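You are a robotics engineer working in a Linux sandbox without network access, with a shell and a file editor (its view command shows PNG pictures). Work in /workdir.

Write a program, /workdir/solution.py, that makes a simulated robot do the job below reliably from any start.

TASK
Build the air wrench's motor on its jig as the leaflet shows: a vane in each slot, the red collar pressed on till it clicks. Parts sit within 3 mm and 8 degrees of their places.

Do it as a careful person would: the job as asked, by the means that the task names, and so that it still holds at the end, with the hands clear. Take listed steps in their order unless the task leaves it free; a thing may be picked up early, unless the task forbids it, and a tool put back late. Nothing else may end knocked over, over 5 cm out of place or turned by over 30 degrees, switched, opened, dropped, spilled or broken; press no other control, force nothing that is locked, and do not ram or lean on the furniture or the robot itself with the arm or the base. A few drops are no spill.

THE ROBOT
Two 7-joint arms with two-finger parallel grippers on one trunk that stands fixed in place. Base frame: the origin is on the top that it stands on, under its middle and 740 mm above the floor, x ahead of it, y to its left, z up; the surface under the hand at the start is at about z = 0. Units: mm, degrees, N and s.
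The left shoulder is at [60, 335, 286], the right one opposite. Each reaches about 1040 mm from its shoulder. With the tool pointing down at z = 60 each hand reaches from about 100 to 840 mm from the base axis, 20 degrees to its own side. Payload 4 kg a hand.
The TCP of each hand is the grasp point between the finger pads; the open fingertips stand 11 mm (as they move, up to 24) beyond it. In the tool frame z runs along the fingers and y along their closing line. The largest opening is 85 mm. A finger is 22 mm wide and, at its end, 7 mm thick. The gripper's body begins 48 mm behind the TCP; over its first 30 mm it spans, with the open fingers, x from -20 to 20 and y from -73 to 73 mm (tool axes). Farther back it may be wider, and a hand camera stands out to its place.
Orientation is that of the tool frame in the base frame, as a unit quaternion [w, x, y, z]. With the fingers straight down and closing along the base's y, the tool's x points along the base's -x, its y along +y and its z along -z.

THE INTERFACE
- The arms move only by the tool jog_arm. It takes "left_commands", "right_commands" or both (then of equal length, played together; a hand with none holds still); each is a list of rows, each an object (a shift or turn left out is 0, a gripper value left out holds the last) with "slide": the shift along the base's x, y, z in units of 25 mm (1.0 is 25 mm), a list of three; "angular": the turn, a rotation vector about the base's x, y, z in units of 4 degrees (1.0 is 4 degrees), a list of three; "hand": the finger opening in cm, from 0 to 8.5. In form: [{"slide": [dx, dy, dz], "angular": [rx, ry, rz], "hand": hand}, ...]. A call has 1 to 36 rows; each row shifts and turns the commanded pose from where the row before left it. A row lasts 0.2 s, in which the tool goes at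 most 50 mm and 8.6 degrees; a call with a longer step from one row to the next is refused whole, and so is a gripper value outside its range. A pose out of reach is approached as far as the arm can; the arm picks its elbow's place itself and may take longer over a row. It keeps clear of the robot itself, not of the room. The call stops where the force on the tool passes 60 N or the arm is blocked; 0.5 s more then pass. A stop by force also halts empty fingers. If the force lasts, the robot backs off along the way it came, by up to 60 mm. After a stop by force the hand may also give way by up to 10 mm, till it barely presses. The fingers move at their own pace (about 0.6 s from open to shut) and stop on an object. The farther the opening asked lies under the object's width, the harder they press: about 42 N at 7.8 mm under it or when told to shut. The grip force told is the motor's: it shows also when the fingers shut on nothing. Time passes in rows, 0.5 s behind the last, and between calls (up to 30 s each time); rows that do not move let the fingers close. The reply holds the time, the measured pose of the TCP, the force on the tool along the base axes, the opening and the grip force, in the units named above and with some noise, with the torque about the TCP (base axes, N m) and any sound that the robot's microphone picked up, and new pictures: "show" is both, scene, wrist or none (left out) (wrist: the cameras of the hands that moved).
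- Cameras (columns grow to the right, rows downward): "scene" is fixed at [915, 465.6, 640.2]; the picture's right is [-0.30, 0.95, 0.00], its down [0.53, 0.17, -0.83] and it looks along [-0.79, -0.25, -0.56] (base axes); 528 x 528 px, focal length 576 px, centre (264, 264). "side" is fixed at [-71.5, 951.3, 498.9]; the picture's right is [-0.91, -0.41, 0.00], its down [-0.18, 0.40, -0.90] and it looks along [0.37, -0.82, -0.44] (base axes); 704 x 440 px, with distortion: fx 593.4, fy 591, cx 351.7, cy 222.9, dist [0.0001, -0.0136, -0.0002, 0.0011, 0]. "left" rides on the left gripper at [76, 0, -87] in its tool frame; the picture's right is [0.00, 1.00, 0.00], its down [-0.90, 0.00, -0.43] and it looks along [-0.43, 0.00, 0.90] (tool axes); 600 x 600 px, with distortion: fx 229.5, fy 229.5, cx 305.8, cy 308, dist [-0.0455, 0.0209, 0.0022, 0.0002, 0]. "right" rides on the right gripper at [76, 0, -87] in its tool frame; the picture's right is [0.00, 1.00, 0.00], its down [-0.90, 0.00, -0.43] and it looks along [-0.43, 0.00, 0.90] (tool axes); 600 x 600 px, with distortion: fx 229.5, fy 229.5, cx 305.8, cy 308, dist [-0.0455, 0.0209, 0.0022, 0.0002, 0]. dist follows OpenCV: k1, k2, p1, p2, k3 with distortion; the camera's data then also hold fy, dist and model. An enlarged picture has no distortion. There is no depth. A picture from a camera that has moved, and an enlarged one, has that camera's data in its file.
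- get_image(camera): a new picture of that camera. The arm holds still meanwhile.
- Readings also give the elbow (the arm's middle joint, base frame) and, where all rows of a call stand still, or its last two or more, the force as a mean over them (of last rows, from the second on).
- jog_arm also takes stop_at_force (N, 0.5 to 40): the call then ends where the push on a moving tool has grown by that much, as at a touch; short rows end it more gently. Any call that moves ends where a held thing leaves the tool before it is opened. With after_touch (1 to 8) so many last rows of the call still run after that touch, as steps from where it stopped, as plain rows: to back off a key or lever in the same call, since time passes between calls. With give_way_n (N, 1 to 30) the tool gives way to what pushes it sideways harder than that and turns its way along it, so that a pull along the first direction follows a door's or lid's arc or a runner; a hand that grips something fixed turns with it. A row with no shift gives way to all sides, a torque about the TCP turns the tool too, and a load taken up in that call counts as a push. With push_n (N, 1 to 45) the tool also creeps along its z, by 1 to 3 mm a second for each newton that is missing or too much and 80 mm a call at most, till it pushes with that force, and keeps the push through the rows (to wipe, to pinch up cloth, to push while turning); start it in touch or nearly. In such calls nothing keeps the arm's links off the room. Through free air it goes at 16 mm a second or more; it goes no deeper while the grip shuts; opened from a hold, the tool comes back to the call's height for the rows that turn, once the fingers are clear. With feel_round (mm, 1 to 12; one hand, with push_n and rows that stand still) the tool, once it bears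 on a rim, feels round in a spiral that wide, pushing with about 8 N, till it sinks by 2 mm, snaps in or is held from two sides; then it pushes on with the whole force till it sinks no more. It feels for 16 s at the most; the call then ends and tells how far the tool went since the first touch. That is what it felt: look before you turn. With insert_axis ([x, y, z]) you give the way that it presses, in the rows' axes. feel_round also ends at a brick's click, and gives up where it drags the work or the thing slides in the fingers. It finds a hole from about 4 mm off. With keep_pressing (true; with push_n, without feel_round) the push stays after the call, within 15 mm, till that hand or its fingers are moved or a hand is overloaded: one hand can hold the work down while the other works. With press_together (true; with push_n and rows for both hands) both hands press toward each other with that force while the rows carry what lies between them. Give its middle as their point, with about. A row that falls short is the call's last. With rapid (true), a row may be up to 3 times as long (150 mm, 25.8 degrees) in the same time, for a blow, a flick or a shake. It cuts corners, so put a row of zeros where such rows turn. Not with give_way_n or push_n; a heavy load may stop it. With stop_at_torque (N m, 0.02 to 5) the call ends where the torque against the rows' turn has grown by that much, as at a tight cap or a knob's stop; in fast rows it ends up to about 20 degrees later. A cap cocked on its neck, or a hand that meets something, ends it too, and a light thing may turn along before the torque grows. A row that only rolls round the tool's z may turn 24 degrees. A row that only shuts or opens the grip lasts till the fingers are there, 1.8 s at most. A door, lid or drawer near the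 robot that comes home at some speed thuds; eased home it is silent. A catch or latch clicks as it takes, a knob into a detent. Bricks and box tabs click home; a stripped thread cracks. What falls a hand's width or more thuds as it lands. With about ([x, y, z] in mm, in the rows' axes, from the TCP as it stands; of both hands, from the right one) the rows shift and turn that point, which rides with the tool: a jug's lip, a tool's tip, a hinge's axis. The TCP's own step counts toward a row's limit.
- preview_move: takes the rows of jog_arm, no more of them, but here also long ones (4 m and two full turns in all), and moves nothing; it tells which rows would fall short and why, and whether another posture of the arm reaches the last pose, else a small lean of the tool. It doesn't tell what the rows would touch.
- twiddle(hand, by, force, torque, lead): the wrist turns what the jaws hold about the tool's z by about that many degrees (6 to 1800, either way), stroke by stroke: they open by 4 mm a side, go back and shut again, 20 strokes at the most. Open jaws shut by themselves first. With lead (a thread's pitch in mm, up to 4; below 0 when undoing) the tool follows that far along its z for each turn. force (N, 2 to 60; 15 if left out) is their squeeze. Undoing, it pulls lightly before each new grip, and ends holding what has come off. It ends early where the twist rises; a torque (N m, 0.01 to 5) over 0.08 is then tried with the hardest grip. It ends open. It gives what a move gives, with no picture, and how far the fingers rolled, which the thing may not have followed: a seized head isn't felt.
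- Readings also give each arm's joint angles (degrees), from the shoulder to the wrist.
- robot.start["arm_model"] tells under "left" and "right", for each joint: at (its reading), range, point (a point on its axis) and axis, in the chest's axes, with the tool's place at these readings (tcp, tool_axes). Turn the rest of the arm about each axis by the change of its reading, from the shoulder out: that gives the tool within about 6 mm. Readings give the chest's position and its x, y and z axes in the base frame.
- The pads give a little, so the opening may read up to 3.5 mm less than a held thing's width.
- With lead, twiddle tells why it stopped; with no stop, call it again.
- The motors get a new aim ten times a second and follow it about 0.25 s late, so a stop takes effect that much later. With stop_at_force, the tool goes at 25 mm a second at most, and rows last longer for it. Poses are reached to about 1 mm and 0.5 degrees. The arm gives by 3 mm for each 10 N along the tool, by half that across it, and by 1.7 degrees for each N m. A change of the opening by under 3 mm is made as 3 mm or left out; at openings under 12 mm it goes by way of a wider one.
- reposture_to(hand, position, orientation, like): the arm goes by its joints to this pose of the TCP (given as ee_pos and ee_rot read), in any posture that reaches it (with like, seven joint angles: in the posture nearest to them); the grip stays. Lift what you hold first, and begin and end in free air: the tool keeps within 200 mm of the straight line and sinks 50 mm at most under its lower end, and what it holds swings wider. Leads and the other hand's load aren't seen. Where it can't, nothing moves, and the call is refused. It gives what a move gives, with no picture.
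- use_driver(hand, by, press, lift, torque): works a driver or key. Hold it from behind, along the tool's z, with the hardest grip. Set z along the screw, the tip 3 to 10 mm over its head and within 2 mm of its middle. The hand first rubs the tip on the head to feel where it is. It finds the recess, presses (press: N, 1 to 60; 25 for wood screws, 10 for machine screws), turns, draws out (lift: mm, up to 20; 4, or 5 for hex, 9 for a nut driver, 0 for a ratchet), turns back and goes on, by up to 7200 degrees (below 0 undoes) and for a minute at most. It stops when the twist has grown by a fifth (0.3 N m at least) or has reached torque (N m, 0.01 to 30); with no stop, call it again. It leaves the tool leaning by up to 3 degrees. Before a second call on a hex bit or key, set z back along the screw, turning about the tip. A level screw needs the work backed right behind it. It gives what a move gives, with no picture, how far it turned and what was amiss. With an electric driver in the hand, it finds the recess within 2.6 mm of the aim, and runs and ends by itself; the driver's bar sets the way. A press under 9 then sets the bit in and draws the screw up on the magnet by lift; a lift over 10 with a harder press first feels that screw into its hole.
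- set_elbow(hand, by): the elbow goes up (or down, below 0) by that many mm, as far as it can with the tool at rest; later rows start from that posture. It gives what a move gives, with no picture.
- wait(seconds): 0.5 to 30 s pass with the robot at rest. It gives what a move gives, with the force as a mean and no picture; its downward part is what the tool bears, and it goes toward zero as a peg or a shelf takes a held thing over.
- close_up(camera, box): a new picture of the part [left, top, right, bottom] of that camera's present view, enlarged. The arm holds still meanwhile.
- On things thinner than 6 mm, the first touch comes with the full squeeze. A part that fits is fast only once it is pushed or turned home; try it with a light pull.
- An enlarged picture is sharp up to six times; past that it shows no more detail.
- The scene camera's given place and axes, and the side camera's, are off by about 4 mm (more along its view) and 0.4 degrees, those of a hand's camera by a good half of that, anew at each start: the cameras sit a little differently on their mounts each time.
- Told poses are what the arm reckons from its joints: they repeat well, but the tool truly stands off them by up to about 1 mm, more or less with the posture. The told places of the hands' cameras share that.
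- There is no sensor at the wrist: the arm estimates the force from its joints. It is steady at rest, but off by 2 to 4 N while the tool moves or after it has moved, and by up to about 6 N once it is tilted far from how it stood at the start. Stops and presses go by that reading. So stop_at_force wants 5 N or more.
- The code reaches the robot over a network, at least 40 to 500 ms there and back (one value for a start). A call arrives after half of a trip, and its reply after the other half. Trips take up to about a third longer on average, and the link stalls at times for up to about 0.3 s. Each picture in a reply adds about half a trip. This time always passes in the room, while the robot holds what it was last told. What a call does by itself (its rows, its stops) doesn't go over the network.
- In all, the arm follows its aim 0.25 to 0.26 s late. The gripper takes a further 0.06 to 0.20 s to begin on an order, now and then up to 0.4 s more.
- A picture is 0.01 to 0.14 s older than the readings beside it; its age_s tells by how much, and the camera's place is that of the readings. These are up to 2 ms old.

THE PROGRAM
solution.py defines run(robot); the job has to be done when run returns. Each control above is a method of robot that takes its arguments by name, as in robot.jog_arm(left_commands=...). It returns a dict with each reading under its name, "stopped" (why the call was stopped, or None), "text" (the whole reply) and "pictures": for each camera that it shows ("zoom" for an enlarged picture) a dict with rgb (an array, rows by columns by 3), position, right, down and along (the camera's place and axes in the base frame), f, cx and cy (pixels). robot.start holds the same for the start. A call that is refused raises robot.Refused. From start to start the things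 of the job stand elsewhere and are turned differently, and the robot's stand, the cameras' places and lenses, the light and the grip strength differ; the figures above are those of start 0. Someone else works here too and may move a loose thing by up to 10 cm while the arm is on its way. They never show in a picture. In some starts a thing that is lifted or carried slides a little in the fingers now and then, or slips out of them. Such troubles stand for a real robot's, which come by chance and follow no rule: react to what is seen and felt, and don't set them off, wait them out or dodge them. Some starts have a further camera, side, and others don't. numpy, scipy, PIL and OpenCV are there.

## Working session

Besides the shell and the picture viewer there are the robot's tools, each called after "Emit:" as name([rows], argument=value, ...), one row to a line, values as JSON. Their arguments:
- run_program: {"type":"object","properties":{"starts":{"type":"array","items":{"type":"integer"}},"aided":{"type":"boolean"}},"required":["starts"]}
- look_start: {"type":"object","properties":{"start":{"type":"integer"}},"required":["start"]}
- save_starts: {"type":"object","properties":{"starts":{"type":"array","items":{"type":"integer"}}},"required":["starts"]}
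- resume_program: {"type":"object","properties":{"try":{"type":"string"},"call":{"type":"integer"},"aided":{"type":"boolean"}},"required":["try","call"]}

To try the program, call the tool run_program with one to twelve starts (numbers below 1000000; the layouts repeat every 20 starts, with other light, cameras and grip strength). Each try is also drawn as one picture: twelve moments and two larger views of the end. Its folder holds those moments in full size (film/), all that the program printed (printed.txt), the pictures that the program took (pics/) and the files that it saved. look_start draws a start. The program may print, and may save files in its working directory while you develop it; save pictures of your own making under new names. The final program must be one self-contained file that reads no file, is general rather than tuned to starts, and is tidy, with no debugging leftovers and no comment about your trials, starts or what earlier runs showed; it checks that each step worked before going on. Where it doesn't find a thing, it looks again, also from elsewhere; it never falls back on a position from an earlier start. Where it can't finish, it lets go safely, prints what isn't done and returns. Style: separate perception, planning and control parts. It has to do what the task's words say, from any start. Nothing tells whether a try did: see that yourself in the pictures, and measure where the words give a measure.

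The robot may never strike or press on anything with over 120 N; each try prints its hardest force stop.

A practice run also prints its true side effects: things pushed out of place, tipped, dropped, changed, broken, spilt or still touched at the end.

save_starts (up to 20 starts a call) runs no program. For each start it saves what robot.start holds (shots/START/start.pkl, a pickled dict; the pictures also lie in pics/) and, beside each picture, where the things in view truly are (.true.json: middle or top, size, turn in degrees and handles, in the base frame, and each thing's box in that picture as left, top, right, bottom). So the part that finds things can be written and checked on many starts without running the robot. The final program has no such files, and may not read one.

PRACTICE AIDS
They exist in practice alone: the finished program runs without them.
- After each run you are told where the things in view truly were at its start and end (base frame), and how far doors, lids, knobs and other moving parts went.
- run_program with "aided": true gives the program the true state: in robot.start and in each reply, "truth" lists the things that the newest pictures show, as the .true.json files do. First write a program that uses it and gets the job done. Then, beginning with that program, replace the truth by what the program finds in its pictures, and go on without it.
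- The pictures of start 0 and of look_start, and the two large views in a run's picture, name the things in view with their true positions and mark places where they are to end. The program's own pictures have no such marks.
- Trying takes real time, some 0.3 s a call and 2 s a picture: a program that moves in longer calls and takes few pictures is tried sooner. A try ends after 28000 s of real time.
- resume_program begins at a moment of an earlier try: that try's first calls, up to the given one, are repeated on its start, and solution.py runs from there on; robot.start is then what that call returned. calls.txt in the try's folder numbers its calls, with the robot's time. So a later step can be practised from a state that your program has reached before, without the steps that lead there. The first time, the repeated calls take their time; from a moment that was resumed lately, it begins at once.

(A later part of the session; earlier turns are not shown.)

```bash
cd /workdir && ls -la . src dev && wc -l src/*
```

```text
.:
total 264
drwxr-xr-x  9 agent agent   4096 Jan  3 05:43 .
drwxr-xr-x 22 root  root    4096 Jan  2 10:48 ..
-rw-r--r--  1 agent agent    611 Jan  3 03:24 build.py
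drwxr-xr-x  3 agent agent   4096 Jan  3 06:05 dev
-rw-r--r--  1 agent agent   1355 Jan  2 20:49 explore.py
-rw-r--r--  1 agent agent    829 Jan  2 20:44 geo.py
-rw-r--r--  1 agent agent  96121 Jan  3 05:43 lib.py
drwxr-xr-x  2 agent agent   4096 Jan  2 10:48 pics
-rwxr-xr-x  1 agent agent    185 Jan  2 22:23 res.sh
drwxr-xr-x 38 agent agent   4096 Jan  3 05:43 runs
-rw-r--r--  1 agent agent    519 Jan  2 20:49 sheet.py
drwxr-xr-x 22 agent agent   4096 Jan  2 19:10 shots
-rw-r--r--  1 agent agent 104618 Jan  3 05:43 solution.py
drwxr-xr-x  2 agent agent   4096 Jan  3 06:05 src
drwxr-xr-x  3 agent agent   4096 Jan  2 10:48 start0
drwxr-xr-x  2 agent agent   4096 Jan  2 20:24 v

dev:
total 68
drwxr-xr-x 3 agent agent 4096 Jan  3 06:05 .
drwxr-xr-x 9 agent agent 4096 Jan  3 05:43 ..
-rwxr-xr-x 1 agent agent  227 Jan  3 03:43 brief.sh
-rw-r--r-- 1 agent agent  275 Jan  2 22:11 ed.py
-rw-r--r-- 1 agent agent 6079 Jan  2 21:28 first.py
drwxr-xr-x 3 agent agent 4096 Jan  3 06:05 old
-rw-r--r-- 1 agent agent  416 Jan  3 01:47 r_.py
-rw-r--r-- 1 agent agent  413 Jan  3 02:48 resume.py
-rwxr-xr-x 1 agent agent  196 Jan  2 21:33 show.sh
-rw-r--r-- 1 agent agent 1768 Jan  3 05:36 slip.py
-rw-r--r-- 1 agent agent 6931 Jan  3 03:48 spy.py
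-rw-r--r-- 1 agent agent 4633 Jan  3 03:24 tools.py
-rw-r--r-- 1 agent agent 1517 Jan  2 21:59 x.py
-rw-r--r-- 1 agent agent 1709 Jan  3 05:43 x_slip.py

src:
total 140
drwxr-xr-x 2 agent agent  4096 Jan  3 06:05 .
drwxr-xr-x 9 agent agent  4096 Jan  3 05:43 ..
-rw-r--r-- 1 agent agent  4851 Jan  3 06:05 10_head.py
-rw-r--r-- 1 agent agent  4753 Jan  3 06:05 11_shapes.py
-rw-r--r-- 1 agent agent  5439 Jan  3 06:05 20_view.py
-rw-r--r-- 1 agent agent  6757 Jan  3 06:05 21_patterns.py
-rw-r--r-- 1 agent agent 14925 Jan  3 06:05 22_edges.py
-rw-r--r-- 1 agent agent  2159 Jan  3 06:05 23_finding.py
-rw-r--r-- 1 agent agent  8000 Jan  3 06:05 24_fallen.py
-rw-r--r-- 1 agent agent  4945 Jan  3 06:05 30_room.py
-rw-r--r-- 1 agent agent 16562 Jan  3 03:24 31_plans.py
-rw-r--r-- 1 agent agent 12715 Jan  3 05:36 40_arm.py
-rw-r--r-- 1 agent agent 10846 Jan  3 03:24 41_scout.py
-rw-r--r-- 1 agent agent 12440 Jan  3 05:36 42_job.py
   150 src/10_head.py
   101 src/11_shapes.py
   106 src/20_view.py
   125 src/21_patterns.py
   289 src/22_edges.py
    46 src/23_finding.py
   136 src/24_fallen.py
    98 src/30_room.py
   330 src/31_plans.py
   260 src/40_arm.py
   197 src/41_scout.py
   251 src/42_job.py
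  2089 total
```

```bash
cd /workdir && cat src/10_head.py src/11_shapes.py
```

```text
"""Builds the air wrench's motor on its jig, in the order of the leaflet.

The file has four parts: geometry (what the things are like), perception (where they
are), planning (how to take and carry them) and control (the moves and the job itself).
Units are mm, degrees and N. A pose is a 4 x 4 matrix.
"""
from collections import Counter
from dataclasses import dataclass, field
from functools import cached_property, lru_cache

import cv2
import numpy as np
from scipy.optimize import least_squares
from scipy.spatial.transform import Rotation


# ======================================================================================
# Geometry
# ======================================================================================

def shift(x=0.0, y=0.0, z=0.0):
    pose = np.eye(4)
    pose[:3, 3] = x, y, z
    return pose


def screw(motion):
    """The pose for a shift and a rotation vector, six numbers in all."""
    pose = shift(*motion[:3])
    pose[:3, :3] = cv2.Rodrigues(np.radians(np.asarray(motion[3:], float)))[0]
    return pose


def turn(x=0.0, y=0.0, z=0.0):
    return screw([0, 0, 0, x, y, z])


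def upright(position, yaw=0.0):
    return shift(*position) @ turn(z=yaw)


def inverse(pose):
    result = np.eye(4)
    result[:3, :3] = pose[:3, :3].T
    result[:3, 3] = -pose[:3, :3].T @ pose[:3, 3]
    return result


def moved(pose, points):
    return np.asarray(points, float) @ pose[:3, :3].T + pose[:3, 3]


def origin(pose):
    return pose[:3, 3].copy()


def rotation_vector(pose):
    return Rotation.from_matrix(pose[:3, :3]).as_rotvec(degrees=True)


def bearing_of(vector):
    return np.degrees(np.arctan2(vector[1], vector[0]))


def heading(pose):
    """The turn about the vertical, told by the pose's y axis."""
    return bearing_of(pose[:3, 1]) - 90.0


def tilt_of(pose):
    return np.degrees(np.arccos(np.clip(pose[2, 2], -1, 1)))


def direction(angle):
    return np.array([np.cos(np.radians(angle)), np.sin(np.radians(angle)), 0.0])


def wrapped(angle, period=360.0):
    return (angle + period / 2) % period - period / 2


def length(vector):
    return float(np.linalg.norm(vector))


def apart(first, second):
    """The distance between two poses' origins."""
    return length(first[:3, 3] - second[:3, 3])


def angle_between(first, second):
    return length(rotation_vector(first @ inverse(second)))


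# A part's origin is the middle of its underside, z is its axis and x points to its dowel
# hole, along a slot (rotor) or along its width (vane). The jig's origin is on the bench.
JIG_FLOOR = 30.0
JIG_RIM = 33.6
PIN_OFFSET = 23.0       # from the motor's axis to the dowel
BORE_OFFSET = -3.5      # from the motor's axis to that of the cylinder's bore
ROTOR_SHOULDER = 55.7   # the top of the slotted body, above the rotor's lower end
ROTOR_STUB = 12.0
VANE_RADIUS = 11.6      # from the motor's axis to a vane's middle
SLOT_ANGLES = (30, -30, 90, -90, 150, -150)
POCKET_FLOOR = 8.0      # where the vanes stand in their rack and the dowel in its stand
RACK_TOP = 20.0
RACK_POCKETS = (-75, -45, -15, 15, 45, 75)
STAND_TOP = 22.0
STAND_POCKET = -35.0


@dataclass(frozen=True)
class Kind:
    name: str
    height: float
    width: float     # between the fingers
    tips: float      # height of the fingertips on the part when it is held
    seat: float      # height of its underside in the built motor
    period: float    # the turn about its axis after which it looks the same; 0 if round
    bulk: tuple      # cylinders that contain it: radius, bottom, top
    bore: float
    colour: str
    chamfer: float = 0.5
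    pressed: bool = False      # whether it is a push fit
    reversible: bool = True    # whether it is the same either way up

    @property
    def top(self):
        """The height of its top in the built motor."""
        return self.seat + self.height

    @property
    def flat(self):
        return self.height < 20

    def middle(self, pose):
        return moved(pose, [0, 0, self.height / 2])

    def turned_over(self, pose):
        return pose @ shift(z=self.height) @ turn(x=180)


DOWEL = Kind("dowel", 92, 5, 72, 14.0, 0, ((2.5, 0, 92),), 0, "steel", 1.0, pressed=True)
BRONZE = Kind("bronze end plate", 15, 58, 5.2, 30.0, 360, ((29, 0, 12), (16, 0, 15)), 6, "orange", reversible=False)
ROTOR = Kind("rotor", 80, 12, 61, 33.0, 60, ((6, 0, 80), (16.5, ROTOR_STUB, ROTOR_SHOULDER)), 0, "steel", 1.0, reversible=False)
CYLINDER = Kind("cylinder", 47, 58, 25, 42.0, 360, ((29, 0, 47),), 21, "dull")
VANE = Kind("vane", 43, 3, 38.5, 45.0, 180, ((4.75, 0, 43),), 0, "orange")
ALLOY = Kind("alloy end plate", 12, 58, 2.8, 89.0, 360, ((29, 0, 12),), 6, "steel", reversible=False)
BEARING = Kind("bearing", 8, 28, 2.8, 93.0, 0, ((14, 0, 8),), 6, "steel", pressed=True)
COLLAR = Kind("collar", 9, 22, 2.8, 101.0, 0, ((11, 0, 9),), 6, "red", pressed=True)


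class Shape:
    """Boxes and cylinders, with points on their edges, for telling how near two things come."""

    def __init__(self, frames, halves, rounds, outlines):
        self.frames, self.halves, self.rounds, self.outlines = frames, halves, rounds, outlines
        self.points = np.vstack(outlines)

    def __add__(self, other):
        return Shape(np.vstack([self.frames, other.frames]), np.vstack([self.halves, other.halves]),
                     np.hstack([self.rounds, other.rounds]), self.outlines + other.outlines)

    def at(self, pose):
        return Shape(pose @ self.frames, self.halves, self.rounds, [moved(pose, each) for each in self.outlines])

    def distances(self, points):
        """From each point to the shape; below 0 inside it."""
        local = abs((points[None] - self.frames[:, None, :3, 3]) @ self.frames[:, :3, :3])
        local[self.rounds, :, :2] = np.linalg.norm(local[self.rounds, :, :2], axis=-1, keepdims=True) * [1, 0]
        excess = local - self.halves[:, None]
        return (np.linalg.norm(np.maximum(excess, 0), axis=-1) + np.minimum(excess.max(axis=-1), 0)).min(axis=0)

    def ranges(self, eye, rays):
        """How far each ray from the eye runs till it meets the shape; infinite if it doesn't."""
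        starts = (eye - self.frames[:, None, :3, 3]) @ self.frames[:, :3, :3]
        ways = rays @ self.frames[:, :3, :3] + 1e-9
        middle, half = -starts / ways, self.halves[:, None] / abs(ways)
        a, b = (ways * ways)[..., :2].sum(-1), (starts * ways)[..., :2].sum(-1)
        square = b * b - a * ((starts * starts)[..., :2].sum(-1) - self.halves[:, :1] ** 2)
        middle[self.rounds, :, :2] = (-b / a)[self.rounds, :, None]
        half[self.rounds, :, :2] = (np.sign(square) * np.sqrt(abs(square)) / a)[self.rounds, :, None]
        near, far = (middle - half).max(-1), (middle + half).min(-1)
        return np.where((0 < near) & (near < far), near, np.inf).min(axis=0)

    @cached_property
    def bottom(self):
        return self.points[:, 2].min()

    @cached_property
    def ball(self):
        middle = self.points.mean(axis=0)
        return middle, np.linalg.norm(self.points - middle, axis=1).max()

    def gaps(self, things, far=20.0):
        """The distance to each of the things, told exactly up to far."""
        gaps = self.distances(np.array([thing.ball[0] for thing in things])) - [thing.ball[1] for thing in things]
        for k in np.flatnonzero(gaps < far):
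            gaps[k] = min(self.distances(things[k].points).min(), things[k].distances(self.points).min())
        return np.minimum(gaps, far)


def box(x, y, z):
    """A box, given by its extent along each axis."""
    spans = np.sort(np.array([x, y, z], float), axis=1)
    edges = []
    for axis in range(3):
        ticks = list(spans)
        ticks[axis] = np.linspace(*spans[axis], int(np.clip(np.ptp(spans[axis]) / 15, 2, 12)))
        edges.append(np.stack(np.meshgrid(*ticks), axis=-1).reshape(-1, 3))
    return Shape(shift(*spans.mean(axis=1))[None], np.ptp(spans, axis=1)[None] / 2, np.array([False]),
                 [np.unique(np.vstack(edges), axis=0)])


def post(radius, bottom, top):
    rims = [radius * direction(angle) + [0, 0, z] for angle in range(0, 360, 15 if radius > 8 else 45)
            for z in (bottom, (bottom + top) / 2, top)]
    return Shape(shift(z=(bottom + top) / 2)[None], np.array([[radius, radius, (top - bottom) / 2]]),
                 np.array([True]), [np.array(rims)])


def joined(shapes):
    return sum(shapes[1:], shapes[0])


FINGER_HALF_WIDTH = 11.0
WRIST_BEHIND = 309.5


def tip_reach(opening):
    """How far the fingertips stand beyond the TCP: they swing on links of fixed length."""
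    return np.sqrt(57.15 ** 2 - (opening / 2 - 4.9) ** 2) - 32.5


@lru_cache(maxsize=None)
def hand_shape(opening):
    """The gripper with its camera and the wrist, in the tool frame."""
    inner, tip, pad = opening / 2, tip_reach(opening), (-FINGER_HALF_WIDTH, FINGER_HALF_WIDTH)
    finger = (box(pad, (inner, inner + 7), (tip - 5, tip)) + box(pad, (inner, inner + 13), (tip - 35, tip - 5))
              + box((-16, 16), (inner, inner + 31), (-48, tip - 35)))
    return (finger + finger.at(turn(z=180)) + box((-20, 20), (-73, 73), (-78, -48))
            + box((54, 98), (-23, 23), (-112, -65)) + box((-61, 60), (-25, 25), (-122, -84))
            + post(46, -WRIST_BEHIND - 45, -78))


@lru_cache(maxsize=None)
def part_shape(kind, padding=0.0):
    if kind is VANE:
        half_x, half_y = kind.bulk[0][0] + padding, kind.width / 2 + padding
        return box((-half_x, half_x), (-half_y, half_y), (0, kind.height + padding))
    return joined([post(radius + padding, bottom, top + padding) for radius, bottom, top in kind.bulk])
```

```bash
cd /workdir && cat src/20_view.py src/21_patterns.py src/22_edges.py
```

```text
# ======================================================================================
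# Perception: pictures
# ======================================================================================

class View:
    """One picture, with its camera's pose and lens."""

    def __init__(self, picture, correction, mat=None):
        self.rgb = np.asarray(picture["rgb"])
        self.open = np.ones(self.rgb.shape[:2], np.float32)    # 0 where the hand hides the room
        left, _, right = np.linalg.svd(np.column_stack([picture[k] for k in ("right", "down", "along")]))
        self.told = shift(*picture["position"])
        self.told[:3, :3] = left @ right
        self.pose = self.told @ correction
        self.focal = np.array([picture["f"], picture.get("fy", picture["f"])])
        self.centre = np.array([picture["cx"], picture["cy"]])
        self.lens = picture.get("dist")
        self.mat = self._mat_colour() if mat is None else mat

    def _mat_colour(self):
        """The colour of the bench's teal mat, against which all others are judged."""
        pixels = self.rgb[::3, ::3].reshape(-1, 3).astype(float)
        teal = (pixels[:, 1] > 1.15 * pixels[:, 0]) & (pixels[:, 1] > 60) & (pixels[:, 2] < 1.25 * pixels[:, 1])
        if teal.sum() < 50:
            return np.array([125.0, 175.0, 175.0])
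        pixels = pixels[teal]
        return np.median(pixels[pixels[:, 1] >= np.percentile(pixels[:, 1], 30)], axis=0)

    def _distorted(self, flat):
        if self.lens is None:
            return flat
        k1, k2, p1, p2, k3 = self.lens
        x, y = np.clip(flat[..., 0], -3, 3), np.clip(flat[..., 1], -3, 3)
        r2 = x * x + y * y
        scale = 1 + r2 * (k1 + r2 * (k2 + r2 * k3))
        return np.stack([x * scale + 2 * p1 * x * y + p2 * (r2 + 2 * x * x),
                         y * scale + 2 * p2 * x * y + p1 * (r2 + 2 * y * y)], axis=-1)

    def project(self, points, pose=None):
        pose = self.pose if pose is None else pose
        local = (np.asarray(points, float) - pose[:3, 3]) @ pose[:3, :3]
        return self._distorted(local[..., :2] / np.maximum(local[..., 2:], 1e-3)) * self.focal + self.centre

    def rays(self, pixels):
        """The unit vectors from the camera through these pixels."""
        flat = seen = (pixels - self.centre) / self.focal
        for _ in range(5):
            flat = flat + seen - self._distorted(flat)
        rays = np.column_stack([flat, np.ones(len(flat))]) @ self.pose[:3, :3].T
        return rays / np.linalg.norm(rays, axis=1, keepdims=True)

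    def shows(self, pixels, margin=2):
        rows, columns = self.rgb.shape[:2]
        return np.all((pixels > margin) & (pixels < [columns - margin, rows - margin]), axis=-1)

    def hide(self, solids):
        """Marks as hidden what lies behind these convex solids, each given by points."""
        for points in solids:
            points = points[(points - origin(self.pose)) @ self.pose[:3, 2] > 10]
            if len(points) > 2:
                corners = np.clip(self.project(points), -3000, 3000).astype(np.int32)
                cv2.fillConvexPoly(self.open, cv2.convexHull(corners), 0.0)

    def pixels_per_mm(self, point):
        return self.focal[0] / max(1.0, (np.asarray(point) - origin(self.pose)) @ self.pose[:3, 2])

    @staticmethod
    def sample(image, pixels):
        """The image's values at pixel positions of any shape."""
        flat = np.clip(pixels.reshape(-1, 2) - 0.5, -9, 9000).astype(np.float32)
        padded = np.resize(flat, (len(flat) // 512 + 1, 512, 2))
        values = cv2.remap(image, padded, None, cv2.INTER_LINEAR, borderMode=cv2.BORDER_REPLICATE)
        return values.reshape(-1, *image.shape[2:])[:len(flat)].reshape(*pixels.shape[:-1], *image.shape[2:])

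    @cached_property
    def tones(self):
        """The picture for finding edges: smoothed, with its dark range stretched."""
        return cv2.GaussianBlur(np.sqrt(self.rgb / self.mat).astype(np.float32), (0, 0), 0.8)

    @cached_property
    def colours(self):
        """For each named colour, how much each pixel looks like it (0 to 1)."""
        ratio = np.log(cv2.GaussianBlur(self.rgb.astype(np.float32), (0, 0), 0.6) / self.mat + 0.03)
        light = ratio[..., 1]
        red, blue = ratio[..., 0] - light, ratio[..., 2] - light

        def ramp(value, zero, one):
            return np.clip((value - zero) / (one - zero), 0, 1).astype(np.float32)

        grey = ramp(red, 0.09, 0.17) * ramp(red, 0.55, 0.42) * ramp(abs(blue - 0.03), 0.2, 0.12)
        bright, bluish = grey * ramp(light, -0.15, 0.1), ramp(blue, 0.13, 0.3)
        dark = ramp(light, -0.3, -0.5) * ramp(red, 0.55, 0.42) * np.maximum(grey, ramp(light, -0.7, -1.0))
        return {
            "mat": ramp(abs(red), 0.15, 0.08) * ramp(abs(blue), 0.09, 0.04) * ramp(light, -1.0, -0.6),
            "grey": grey, "bright": bright, "dark": dark, "blue": bluish,
            "steel": np.maximum(grey, bluish),
            "dull": np.maximum(grey - bright, dark),
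            "slate": grey * ramp(light, -0.05, -0.2) * ramp(blue, 0.01, 0.04),
            "paper": ramp(red, 0.12, 0.2) * ramp(red, 0.55, 0.45) * ramp(blue, 0.0, -0.025) * ramp(blue, -0.25, -0.15)
                     * ramp(light, -0.6, -0.3),
            "orange": ramp(red, 0.3, 0.5) * ramp(blue, -0.15, -0.35),
            "red": ramp(red, 0.55, 0.85) * ramp(blue, -0.28, -0.14),
            "any": np.ones_like(grey),
        }


# ======================================================================================
# Perception: rough places, from colours
# ======================================================================================

@dataclass
class Patch:
    """Level spots of a thing that show one colour ("-name": any other), and how much that counts."""
    colour: str
    z: float
    spots: np.ndarray
    weight: float = 1.0


def band(inner, outer, x=0.0, y=0.0):
    angles = np.radians(np.arange(0, 360, 5))
    rings = [np.stack([x + r * np.cos(angles), y + r * np.sin(angles)], axis=1) for r in np.linspace(inner, outer, 4)]
    return np.vstack(rings)


def block(half_x, half_y, x=0.0, y=0.0):
    xs, ys = (np.linspace(-half, half, int(np.clip(half, 3, 40))) for half in (half_x, half_y))
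    return np.array([(x + i, y + j) for i in xs for j in ys])


def border(half_x, half_y, half_width=2.0):
    sides = np.vstack([block(half_width, half_y, x=half_x), block(half_x, half_width, y=half_y)])
    return np.vstack([sides, -sides])


LEAFLET_WIDTH, LEAFLET_HEIGHT, LEAFLET_DEPTH = 420.0, 265.0, 193.0

# The leaflet's origin is the middle of its foot, and it leans back along its x.
PATTERNS = {
    "jig": [Patch("slate", JIG_FLOOR, band(3, 33)), Patch("grey", 10, block(36, 46)),
            Patch("mat", 0, border(48, 58), 0.7)],
    "rack": [Patch("-mat", 8, block(19, 97), 2), Patch("dark", 8, border(17, 95)), Patch("mat", 0, border(29, 107)),
             Patch("orange", 45, np.vstack([block(1, 3, y=y) for y in RACK_POCKETS]), 0.4)],
    "stand": [Patch("dark", 8, block(25, 58), 2), Patch("mat", 0, block(2, 55, x=35)), Patch("mat", 0, block(2, 55, x=-35)),
              Patch("mat", 0, block(22, 2, y=68), 0.5), Patch("mat", 0, block(22, 2, y=-68), 0.5),
              Patch("-orange", 40, block(15, 60), 4)],
    "leaflet": [Patch("paper", 8, block(3, 205, x=6)), Patch("mat", 0, block(3, 205, x=-7)),
                Patch("mat", 0, np.vstack([block(6, 12, x=4, y=y) for y in (-228, 228)]), 0.5)],
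    DOWEL: [Patch("grey", 92, band(0, 1.2)), Patch("-bright", 92, band(1.9, 2.4), 0.5), Patch("-bright", 92, band(3, 5))],
    BRONZE: [Patch("orange", 13, band(10, 26)), Patch("-orange", 13, band(35, 40), 0.5), Patch("mat", 0, band(33, 38), 0.3)],
    ROTOR: [Patch("grey", ROTOR_SHOULDER, band(8, 15)), Patch("bright", ROTOR_SHOULDER, band(8, 15), 0.3),
            Patch("grey", 80, band(0, 3.5), 0.5), Patch("-grey", ROTOR_SHOULDER, band(20, 26), 1.5),
            Patch("mat", 0, band(22, 28), 0.3)],
    CYLINDER: [Patch("dark", 47, band(24, 27), 2), Patch("-dark", 47, band(32, 37)), Patch("-grey", 0, band(0, 14), 0.5),
               Patch("mat", 0, band(33, 38), 0.5)],
    VANE: [Patch("orange", 43, block(4.2, 0.9)), Patch("-orange", 43, border(6.2, 2.7, 0.4), 0.7)],
    ALLOY: [Patch("bright", 12, band(18, 26)), Patch("grey", 12, band(18, 26)), Patch("-bright", 12, band(33, 38), 2),
            Patch("mat", 0, band(33, 38), 0.5)],
    BEARING: [Patch("blue", 8, band(8.7, 10.7), 0.5), Patch("-blue", 8, band(0, 4), 0.5), Patch("mat", 0, band(18, 23), 0.7)],
    COLLAR: [Patch("red", 9, band(7.5, 10)), Patch("-red", 9, band(17, 22)), Patch("mat", 0, band(16, 21), 0.7)],
}


def likeness(view, pattern, pose):
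    """How well the colours around the pose agree with the pattern (0 to 1)."""
    score = 1.0
    for patch in pattern:
        pixels = view.project(moved(pose, np.column_stack([patch.spots, np.full(len(patch.spots), patch.z)])))
        share = View.sample(view.colours[patch.colour.lstrip("-")], pixels).mean()
        score *= float(np.clip(1 - share if patch.colour[0] == "-" else share, 0, 1)) ** patch.weight
    return score


class Map:
    """Pictures redrawn as a plan of part of the bench, in which patterns are looked for."""

    def __init__(self, views, middle, half, cell=2.0, unseen=0.0):
        self.views, self.cell, self.unseen = views, cell, unseen
        ticks = [middle[k] + np.arange(-half[k], half[k] + cell / 2, cell) for k in (0, 1)]
        self.grid = np.stack(np.meshgrid(*ticks), axis=-1)
        self._levels, self._layers = {}, {}

    def _level(self, z):
        """For each view: where it shows the cells at this height, and how well."""
        if z not in self._levels:
            points = np.dstack([self.grid, np.full(self.grid.shape[:2], z)])
            self._levels[z] = []
            for view in self.views:
                pixels = view.project(points)
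                rays = points - origin(view.pose)
                steepness = -rays[..., 2] / np.linalg.norm(rays, axis=-1)
                visible = view.shows(pixels) & (rays @ view.pose[:3, 2] > 0) & (steepness > 0.45)
                self._levels[z].append((pixels, visible * View.sample(view.open, pixels) * steepness ** 4))
        return self._levels[z]

    def layer(self, colour, z):
        if (colour, z) not in self._layers:
            total, weight = 1e-3 * self.unseen, 1e-3
            for view, (pixels, quality) in zip(self.views, self._level(z)):
                value = View.sample(view.colours[colour.lstrip("-")], pixels)
                total = total + quality * (1 - value if colour[0] == "-" else value)
                weight = weight + quality
            self._layers[colour, z] = (total / weight).astype(np.float32)
        return self._layers[colour, z]

    def _mean(self, patch, yaw, base):
        cos, sin, _ = direction(yaw)
        cells = np.round(patch.spots @ [[cos, sin], [-sin, cos]] / self.cell).astype(int)
        reach = abs(cells).max()
        kernel = np.zeros((2 * reach + 1, 2 * reach + 1), np.float32)
        np.add.at(kernel, (cells[:, 1] + reach, cells[:, 0] + reach), 1.0 / len(cells))
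        return cv2.filter2D(self.layer(patch.colour, base + patch.z), -1, kernel, borderType=cv2.BORDER_CONSTANT)

    def find(self, pattern, yaws=(0,), base=0.0, allowed=None, count=1, spacing=25.0):
        """The best places for a pattern that stands at height base, as (score, pose), best first."""
        best, best_yaw = np.zeros(self.grid.shape[:2]), np.zeros(self.grid.shape[:2])
        for yaw in yaws:
            score = np.prod([np.clip(self._mean(patch, yaw, base), 0, 1) ** patch.weight for patch in pattern], axis=0)
            best_yaw[score > best] = yaw
            best = np.maximum(best, score)
        if allowed is not None:
            best = best * allowed(self.grid)
        best = cv2.GaussianBlur(best, (0, 0), 0.8)
        places = []
        for _ in range(count):
            at = np.unravel_index(best.argmax(), best.shape)
            places.append((float(best[at]), upright([*self.grid[at], base], best_yaw[at])))
            best = best * (np.linalg.norm(self.grid - self.grid[at], axis=-1) > spacing)
        return places


# ======================================================================================
# Perception: exact poses, from edges in enlarged pictures
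# ======================================================================================

class Outline:
    """Points on the edges of a thing, with the edges' directions, in the thing's frame."""

    def __init__(self, points, tangents):
        self.points, self.tangents = np.asarray(points, float), np.asarray(tangents, float)

    def __add__(self, other):
        return Outline(np.vstack([self.points, other.points]), np.vstack([self.tangents, other.tangents]))

    def at(self, pose):
        return Outline(moved(pose, self.points), self.tangents @ pose[:3, :3].T)

    def around(self, angles):
        return joined([self.at(turn(z=angle)) for angle in angles])

    def seen(self, view, pose, screens):
        """The part of the outline that none of the shapes hides from the camera."""
        points = moved(pose, self.points)
        rays = origin(view.pose) - points
        ranges = np.linalg.norm(rays, axis=1, keepdims=True)
        steps = np.minimum(np.r_[1:12:1.5, 12:100:3], ranges - 45)    # short of the camera's own housing
        probes = points[:, None] + (steps / ranges)[..., None] * rays[:, None]
        hidden = (joined(screens).distances(probes.reshape(-1, 3)) < -0.3).reshape(len(points), -1).any(axis=1)
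        return self if hidden.mean() > 0.8 else Outline(self.points[~hidden], self.tangents[~hidden])

    def in_picture(self, view, pose):
        """Pixel positions and unit normals."""
        pixels = view.project(moved(pose, self.points))
        along = view.project(moved(pose, self.points + 0.05 * self.tangents)) - pixels
        along /= np.linalg.norm(along, axis=1, keepdims=True) + 1e-12
        return pixels, np.stack([along[:, 1], -along[:, 0]], axis=1)

    def scale(self, view, pose):
        return view.pixels_per_mm(moved(pose, self.points.mean(axis=0)))


def circle(radius, z, x=0.0, y=0.0, count=60, span=(0, 360)):
    angles = np.radians(span[0] + (np.arange(count) + 0.5) * (span[1] - span[0]) / count)
    cos, sin, zero = np.cos(angles), np.sin(angles), np.zeros(count)
    return Outline(np.stack([x + radius * cos, y + radius * sin, zero + z], axis=1), np.stack([-sin, cos, zero], axis=1))


def line(start, end, count=8):
    start, end = np.array(start, float), np.array(end, float)
    steps = (np.arange(count)[:, None] + 0.5) / count
    return Outline(start + steps * (end - start), np.tile((end - start) / length(end - start), (count, 1)))


def rectangle(half_x, half_y, z, inset=0.5, counts=(10, 4)):
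    return (line((inset - half_x, -half_y, z), (half_x - inset, -half_y, z), counts[0])
            + line((half_x, inset - half_y, z), (half_x, half_y - inset, z), counts[1])).around((0, 180))


def bolts(x, y, z, radius):
    return (circle(radius, z, x, y, 12) + circle(radius, z, -x, y, 12)).around((0, 180))


def rotor_sectors():
    return (line((8, 2.2, ROTOR_SHOULDER), (15, 2.2, ROTOR_SHOULDER), 7)
            + line((8, -2.2, ROTOR_SHOULDER), (15, -2.2, ROTOR_SHOULDER), 7)).around(range(0, 360, 60))


# For each thing: the edges that tell where it is, and those that tell how it is turned.
RINGS = {
    "jig": circle(30.8, JIG_RIM) + circle(35.9, JIG_RIM),
    "rack": rectangle(21.5, 99.5, 5, 3, (8, 24)) + bolts(16.5, 95, 7.5, 2.5),
    "stand": rectangle(27.5, 61.5, 5, 3, (10, 20)) + bolts(22.5, 57, 7.5, 2.7),
    "shaft": circle(4.8, ROTOR.height, count=40),
    DOWEL: circle(1.55, 92, count=24),
    BRONZE: circle(28.45, 12, count=90) + circle(6.7, 15, count=30),
    ROTOR: circle(4.8, 80, count=30) + circle(15.95, ROTOR_SHOULDER, count=8, span=(11, 49)).around(range(0, 360, 60)),
    CYLINDER: circle(28.45, 47, count=90),
    VANE: rectangle(4.5, 1.5, 43),
    ALLOY: circle(28.45, 12, count=90),
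    BEARING: circle(6.7, 8, count=40) + circle(8.85, 8) + circle(11.0, 8) + circle(13.4, 8),
    COLLAR: circle(10.25, 9) + circle(6.9, 9),
}
RINGS["plate"] = RINGS[BRONZE]
KEYS = {
    "jig": circle(3.1, JIG_FLOOR, PIN_OFFSET, count=20) + circle(4.75, JIG_FLOOR, PIN_OFFSET, count=24) + bolts(35, 45, 13.1, 4),
    "stand": circle(7, STAND_TOP, y=30, count=24),
    BRONZE: circle(3.3, 12, PIN_OFFSET, count=24) + circle(19.8, 15, BORE_OFFSET, count=44),
    ROTOR: rotor_sectors(),
    CYLINDER: circle(3.0, 47, PIN_OFFSET, count=24) + circle(21.2, 47, BORE_OFFSET, count=30),
    ALLOY: circle(3.3, 12, PIN_OFFSET, count=24) + circle(14.55, 12, count=44),
}


def outline_of(thing):
    return RINGS[thing] + KEYS[thing] if thing in KEYS else RINGS[thing]


def silhouette(view, kind, pose):
    """The lower edges and the flanks of a part, as this camera sees them."""
    eye = moved(inverse(pose), origin(view.pose))
    if kind is VANE:
        x = 4.6 * np.sign(eye[0])
        return (line((x, -1.0, 0.2), (x, 1.0, 0.2), 12) + line((-x, -0.4, 42.8), (-x, 0.4, 42.8), 8)
                + joined([line((x, y, 1), (x, y, 42), 24) for y in (-1.5, 1.5)]))
    edges = []
    for radius, bottom, top in kind.bulk if kind is ROTOR else kind.bulk[:1]:
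        facing, half = bearing_of(eye), np.degrees(np.arccos(min(1.0, radius / length(eye[:2]))))
        edges.append(circle(radius, bottom + kind.chamfer, count=30 if radius > 8 else 14,
                            span=(facing - 0.9 * half, facing + 0.9 * half)))
        for side in (facing - half, facing + half) if top - bottom > 20 else ():
            edges.append(line(radius * direction(side) + [0, 0, bottom + 2], radius * direction(side) + [0, 0, top - 2],
                              6 if kind is DOWEL else 14))
    return joined(edges)


def edge_offsets(view, pixels, normals, window):
    """How far along each normal the clearest edge lies (pixels), and how clear it is (0 to 1)."""
    steps = np.arange(-np.ceil(window) - 1, np.ceil(window) + 1.1, 0.5)
    sideways = np.stack([-normals[:, 1], normals[:, 0]], axis=1)
    spots = pixels[:, None] + steps[:, None] * normals[:, None]
    profile = sum(View.sample(view.tones, spots + k * sideways[:, None]) for k in (-2, -1, 0, 1, 2)) / 5
    slope = np.linalg.norm(np.gradient(profile, 0.5, axis=1), axis=-1)
    peaks = (slope[:, 1:-1] >= slope[:, :-2]) & (slope[:, 1:-1] > slope[:, 2:])
    best = 1 + np.argmax(peaks * slope[:, 1:-1] * np.exp(-0.7 * (steps[1:-1] / window) ** 2), axis=1)
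    rows = np.arange(len(best))
    before, peak, after = slope[rows, best - 1], slope[rows, best], slope[rows, best + 1]
    offsets = steps[best] + np.clip(0.25 * (before - after) / (before - 2 * peak + after - 1e-9), -0.5, 0.5)
    return offsets, np.clip((peak - 0.006) / 0.02, 0, 1) * view.shows(pixels) * peaks.any(axis=1)


def edge_field(view, sigma):
    """At each pixel, how much edge there is nearby and which way it runs, as three products."""
    gx, gy = (cv2.Sobel(view.tones, cv2.CV_32F, *order) / 8 for order in ((1, 0), (0, 1)))
    strength = np.sqrt((gx * gx + gy * gy).sum(-1))
    gain = (np.clip((strength - 0.005) / 0.04, 0, 1) / (strength + 1e-6) ** 2)[..., None]
    products = gain * np.stack([(gx * gx).sum(-1), 2 * (gx * gy).sum(-1), (gy * gy).sum(-1)], axis=-1)
    return cv2.GaussianBlur(products.astype(np.float32), (0, 0), sigma) * max(1.0, sigma / 1.5)


def search_edges(view, outline, pose, reach, turns=(0,), step=0.5):
    """The pose within reach of the given one, in its own plane, where the outline fits best."""
    xs, ys = (np.arange(-each, each + 1e-6, step) if each else np.zeros(1) for each in np.broadcast_to(reach, 2))
    shifts = np.array([(x, y, 0) for x in xs for y in ys]) @ pose[:3, :3].T
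    edges = edge_field(view, max(1.0, 0.6 * step * outline.scale(view, pose)))
    best_score, best = -1.0, pose
    for angle in turns:
        turned = pose @ turn(z=angle)
        nx, ny = outline.in_picture(view, turned)[1].T
        pixels = view.project(moved(turned, outline.points)[None] + shifts[:, None])
        crosswise = np.stack([2 * nx * nx - 1, 2 * nx * ny, 2 * ny * ny - 1], axis=1)
        scores = (np.clip((View.sample(edges, pixels) * crosswise).sum(-1), 0, 1) * view.shows(pixels)).mean(axis=1)
        if scores.max() > best_score:
            best_score, best = scores.max(), shift(*shifts[scores.argmax()]) @ turned
    return best


FLAT = (5, 5, 0, 0, 0, 10)    # how freely a fit may shift (mm) and turn (degrees) a thing
ROUND = (5, 5, 0, 0, 0, 0)
LOOSE = (5, 5, 3, 0.4, 0.4, 5)    # for a camera that isn't calibrated yet


def fit_edges(view, outline, pose, freedom=FLAT, windows=(1.0, 0.6, 0.4, 0.4)):
    """Fits the outline to the picture. Gives the pose and the share of the outline that is on edges."""
    freedom = np.array(freedom, float)
    free, scale, motion = freedom > 0, outline.scale(view, pose), np.zeros(6)

    def posed(values):
        motion[free] = values
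        return pose @ screw(motion)

    values = np.zeros(free.sum())
    for window in windows:
        pixels, normals = outline.in_picture(view, posed(values))
        offsets, weights = edge_offsets(view, pixels, normals, max(2.0, window * scale))
        edges = pixels + offsets[:, None] * normals

        def errors(trial):
            misses = ((view.project(moved(posed(trial), outline.points)) - edges) * normals).sum(1) / scale
            return np.concatenate([weights * misses / 0.12, trial / freedom[free]])

        values = least_squares(errors, values, loss="soft_l1", max_nfev=12).x
    return posed(values), support(view, outline, posed(values))


def support(view, outline, pose, tolerance=0.35):
    """The share of the outline that lies on edges of the picture."""
    scale = outline.scale(view, pose)
    offsets, weights = edge_offsets(view, *outline.in_picture(view, pose), max(2.0, tolerance * scale))
    return float(np.mean(np.minimum(1, 2 * weights) * (abs(offsets) < max(1.0, tolerance * scale))))


def measure(view, thing, guess, reach, turns, screens=(), freedom=FLAT):
    """Finds the exact pose of a level thing near the guess. Gives the pose and how well it fits (0 to 1).

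    The thing may be turned by any of the turns; screens are shapes that may hide some of it.
    """
    def seen(outline, pose):
        own = [part_shape(thing).at(pose)] if thing is ROTOR else []
        return outline.seen(view, pose, [*screens, *own]) if screens or own else outline

    rings, step = seen(RINGS[thing], guess), 0.25 if thing is VANE else max(0.5, reach / 14)
    if thing in ("rack", "stand", VANE):
        pose = search_edges(view, rings, guess, reach, [each for each in turns if abs(each) < 90], step)
        pose, _ = fit_edges(view, rings, pose, FLAT, (max(step, 0.6), 0.6, 0.4))
    else:
        pose, _ = fit_edges(view, rings, search_edges(view, rings, guess, reach, (0,), step), ROUND)
    if thing not in KEYS:
        return pose, support(view, rings, pose)
    pose = search_edges(view, KEYS[thing], pose, 0, turns)
    rings, key = seen(RINGS[thing], pose), seen(KEYS[thing], pose)
    pose, _ = fit_edges(view, rings + key, pose, freedom, (1.5, 1.0, 0.6, 0.4, 0.4) if freedom is LOOSE else (1.0, 0.6, 0.4, 0.4))
    return pose, min(support(view, rings, pose), support(view, key, pose))


SMALL_TURNS = np.arange(-6, 7, 1.5)


def any_turns(kind):
    return SMALL_TURNS if kind is VANE else np.arange(0, kind.period or 1, 1.5)


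def measure_held(view, kind, tool, held, opening, screens=()):
    """A part's pose in the tool frame, which may have slid from held, and how well it fits.

    Between the flat pads a part can only shift along them and swing about the closing line. One
    picture tells little about distance, so a shift across the fingers is the last thing believed.
    """
    pads = tool @ shift(x=held[0, 3] * kind.flat, z=tip_reach(opening) - 3) @ turn(x=90)
    screens = [hand_shape(max(0, round(opening - 2.5))).at(tool), *screens]
    best = None
    for reach in ((0, 0), (0, 12), (5, 12))[:2 if kind in (DOWEL, VANE) else 3]:
        pose = tool @ held
        for finely in (False, True):
            outline = silhouette(view, kind, pose) if kind is VANE else outline_of(kind) + silhouette(view, kind, pose)
            outline = outline.seen(view, pose, screens + [part_shape(kind).at(pose)]).at(inverse(pads) @ pose)
            frame = pads if finely or not any(reach) else search_edges(view, outline, pads, reach, np.arange(-15, 16, 1.5), 0.7)
            frame, _ = fit_edges(view, outline, frame, (reach[0] / 5, 3, 0.5, 0.3, 3 if kind in KEYS else 0, 4))
            pose, fit = frame @ inverse(pads) @ pose, support(view, outline, frame, 0.25)
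        if best is None or fit > best[1] + 0.12:
            best = inverse(tool) @ pose, fit
        if best[1] > 0.85:
            break
    return best


def measure_built(view, kind, seat, screens):
    """The pose of a part that should be at its seat, and how well it fits.

    A vane may stand out of its slot and the dowel may lean; a big part may stand proud or tilted.
    """
    if kind is VANE:
        return measure(view, kind, seat @ shift(x=3), (4.25, 1.0), SMALL_TURNS, screens)
    if kind.pressed:
        return measure(view, kind, seat, 6 if kind is DOWEL else 2, (0,), screens)
    outline = outline_of(kind).seen(view, seat, screens + [part_shape(kind).at(seat)] * (kind is ROTOR))
    found = []
    for lift in (0, 3, 6, 10, 15):
        pose = search_edges(view, outline, seat @ shift(z=lift), 1.5)
        found.append(fit_edges(view, outline, pose, (1, 1, 3, 2, 2, 3)))
    return max(found, key=lambda each: each[1] - 0.005 * each[0][2, 3])


def calibrate(views, jigs):
    """The correction to a hand camera's told pose, and the jig's pose, from several views of the jig.

    jigs holds the jig's pose as each view on its own shows it.
    """
    outline = outline_of("jig")
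    edges = []
    for view, pose in zip(views, jigs):
        pixels, normals = outline.in_picture(view, pose)
        offsets, weights = edge_offsets(view, pixels, normals, 2.5)
        edges.append((pixels + offsets[:, None] * normals, normals, weights))
    start = upright([*np.mean([origin(jig) for jig in jigs], axis=0)[:2], 0], heading(jigs[0]))

    def unpack(values):
        return screw(values[:6]), start @ screw([values[6], values[7], 0, 0, 0, values[8]])

    def errors(values):
        correction, jig = unpack(values)
        points, strays = moved(jig, outline.points), values[9:].reshape(-1, 6)
        terms = [values[:3] / 3.0, values[3:6] / 0.3, (strays / [0.3, 0.3, 0.3, 0.04, 0.04, 0.04]).ravel()]
        for view, (pixels, normals, weights), stray in zip(views, edges, strays):
            misses = ((view.project(points, view.told @ correction @ screw(stray)) - pixels) * normals).sum(1)
            terms.append(np.sign(misses) * np.sqrt(2 * np.hypot(1, weights * misses / 0.7) - 2) * 0.5)
        return np.concatenate(terms)

    return unpack(least_squares(errors, np.zeros(9 + 6 * len(views)), max_nfev=25).x)
```

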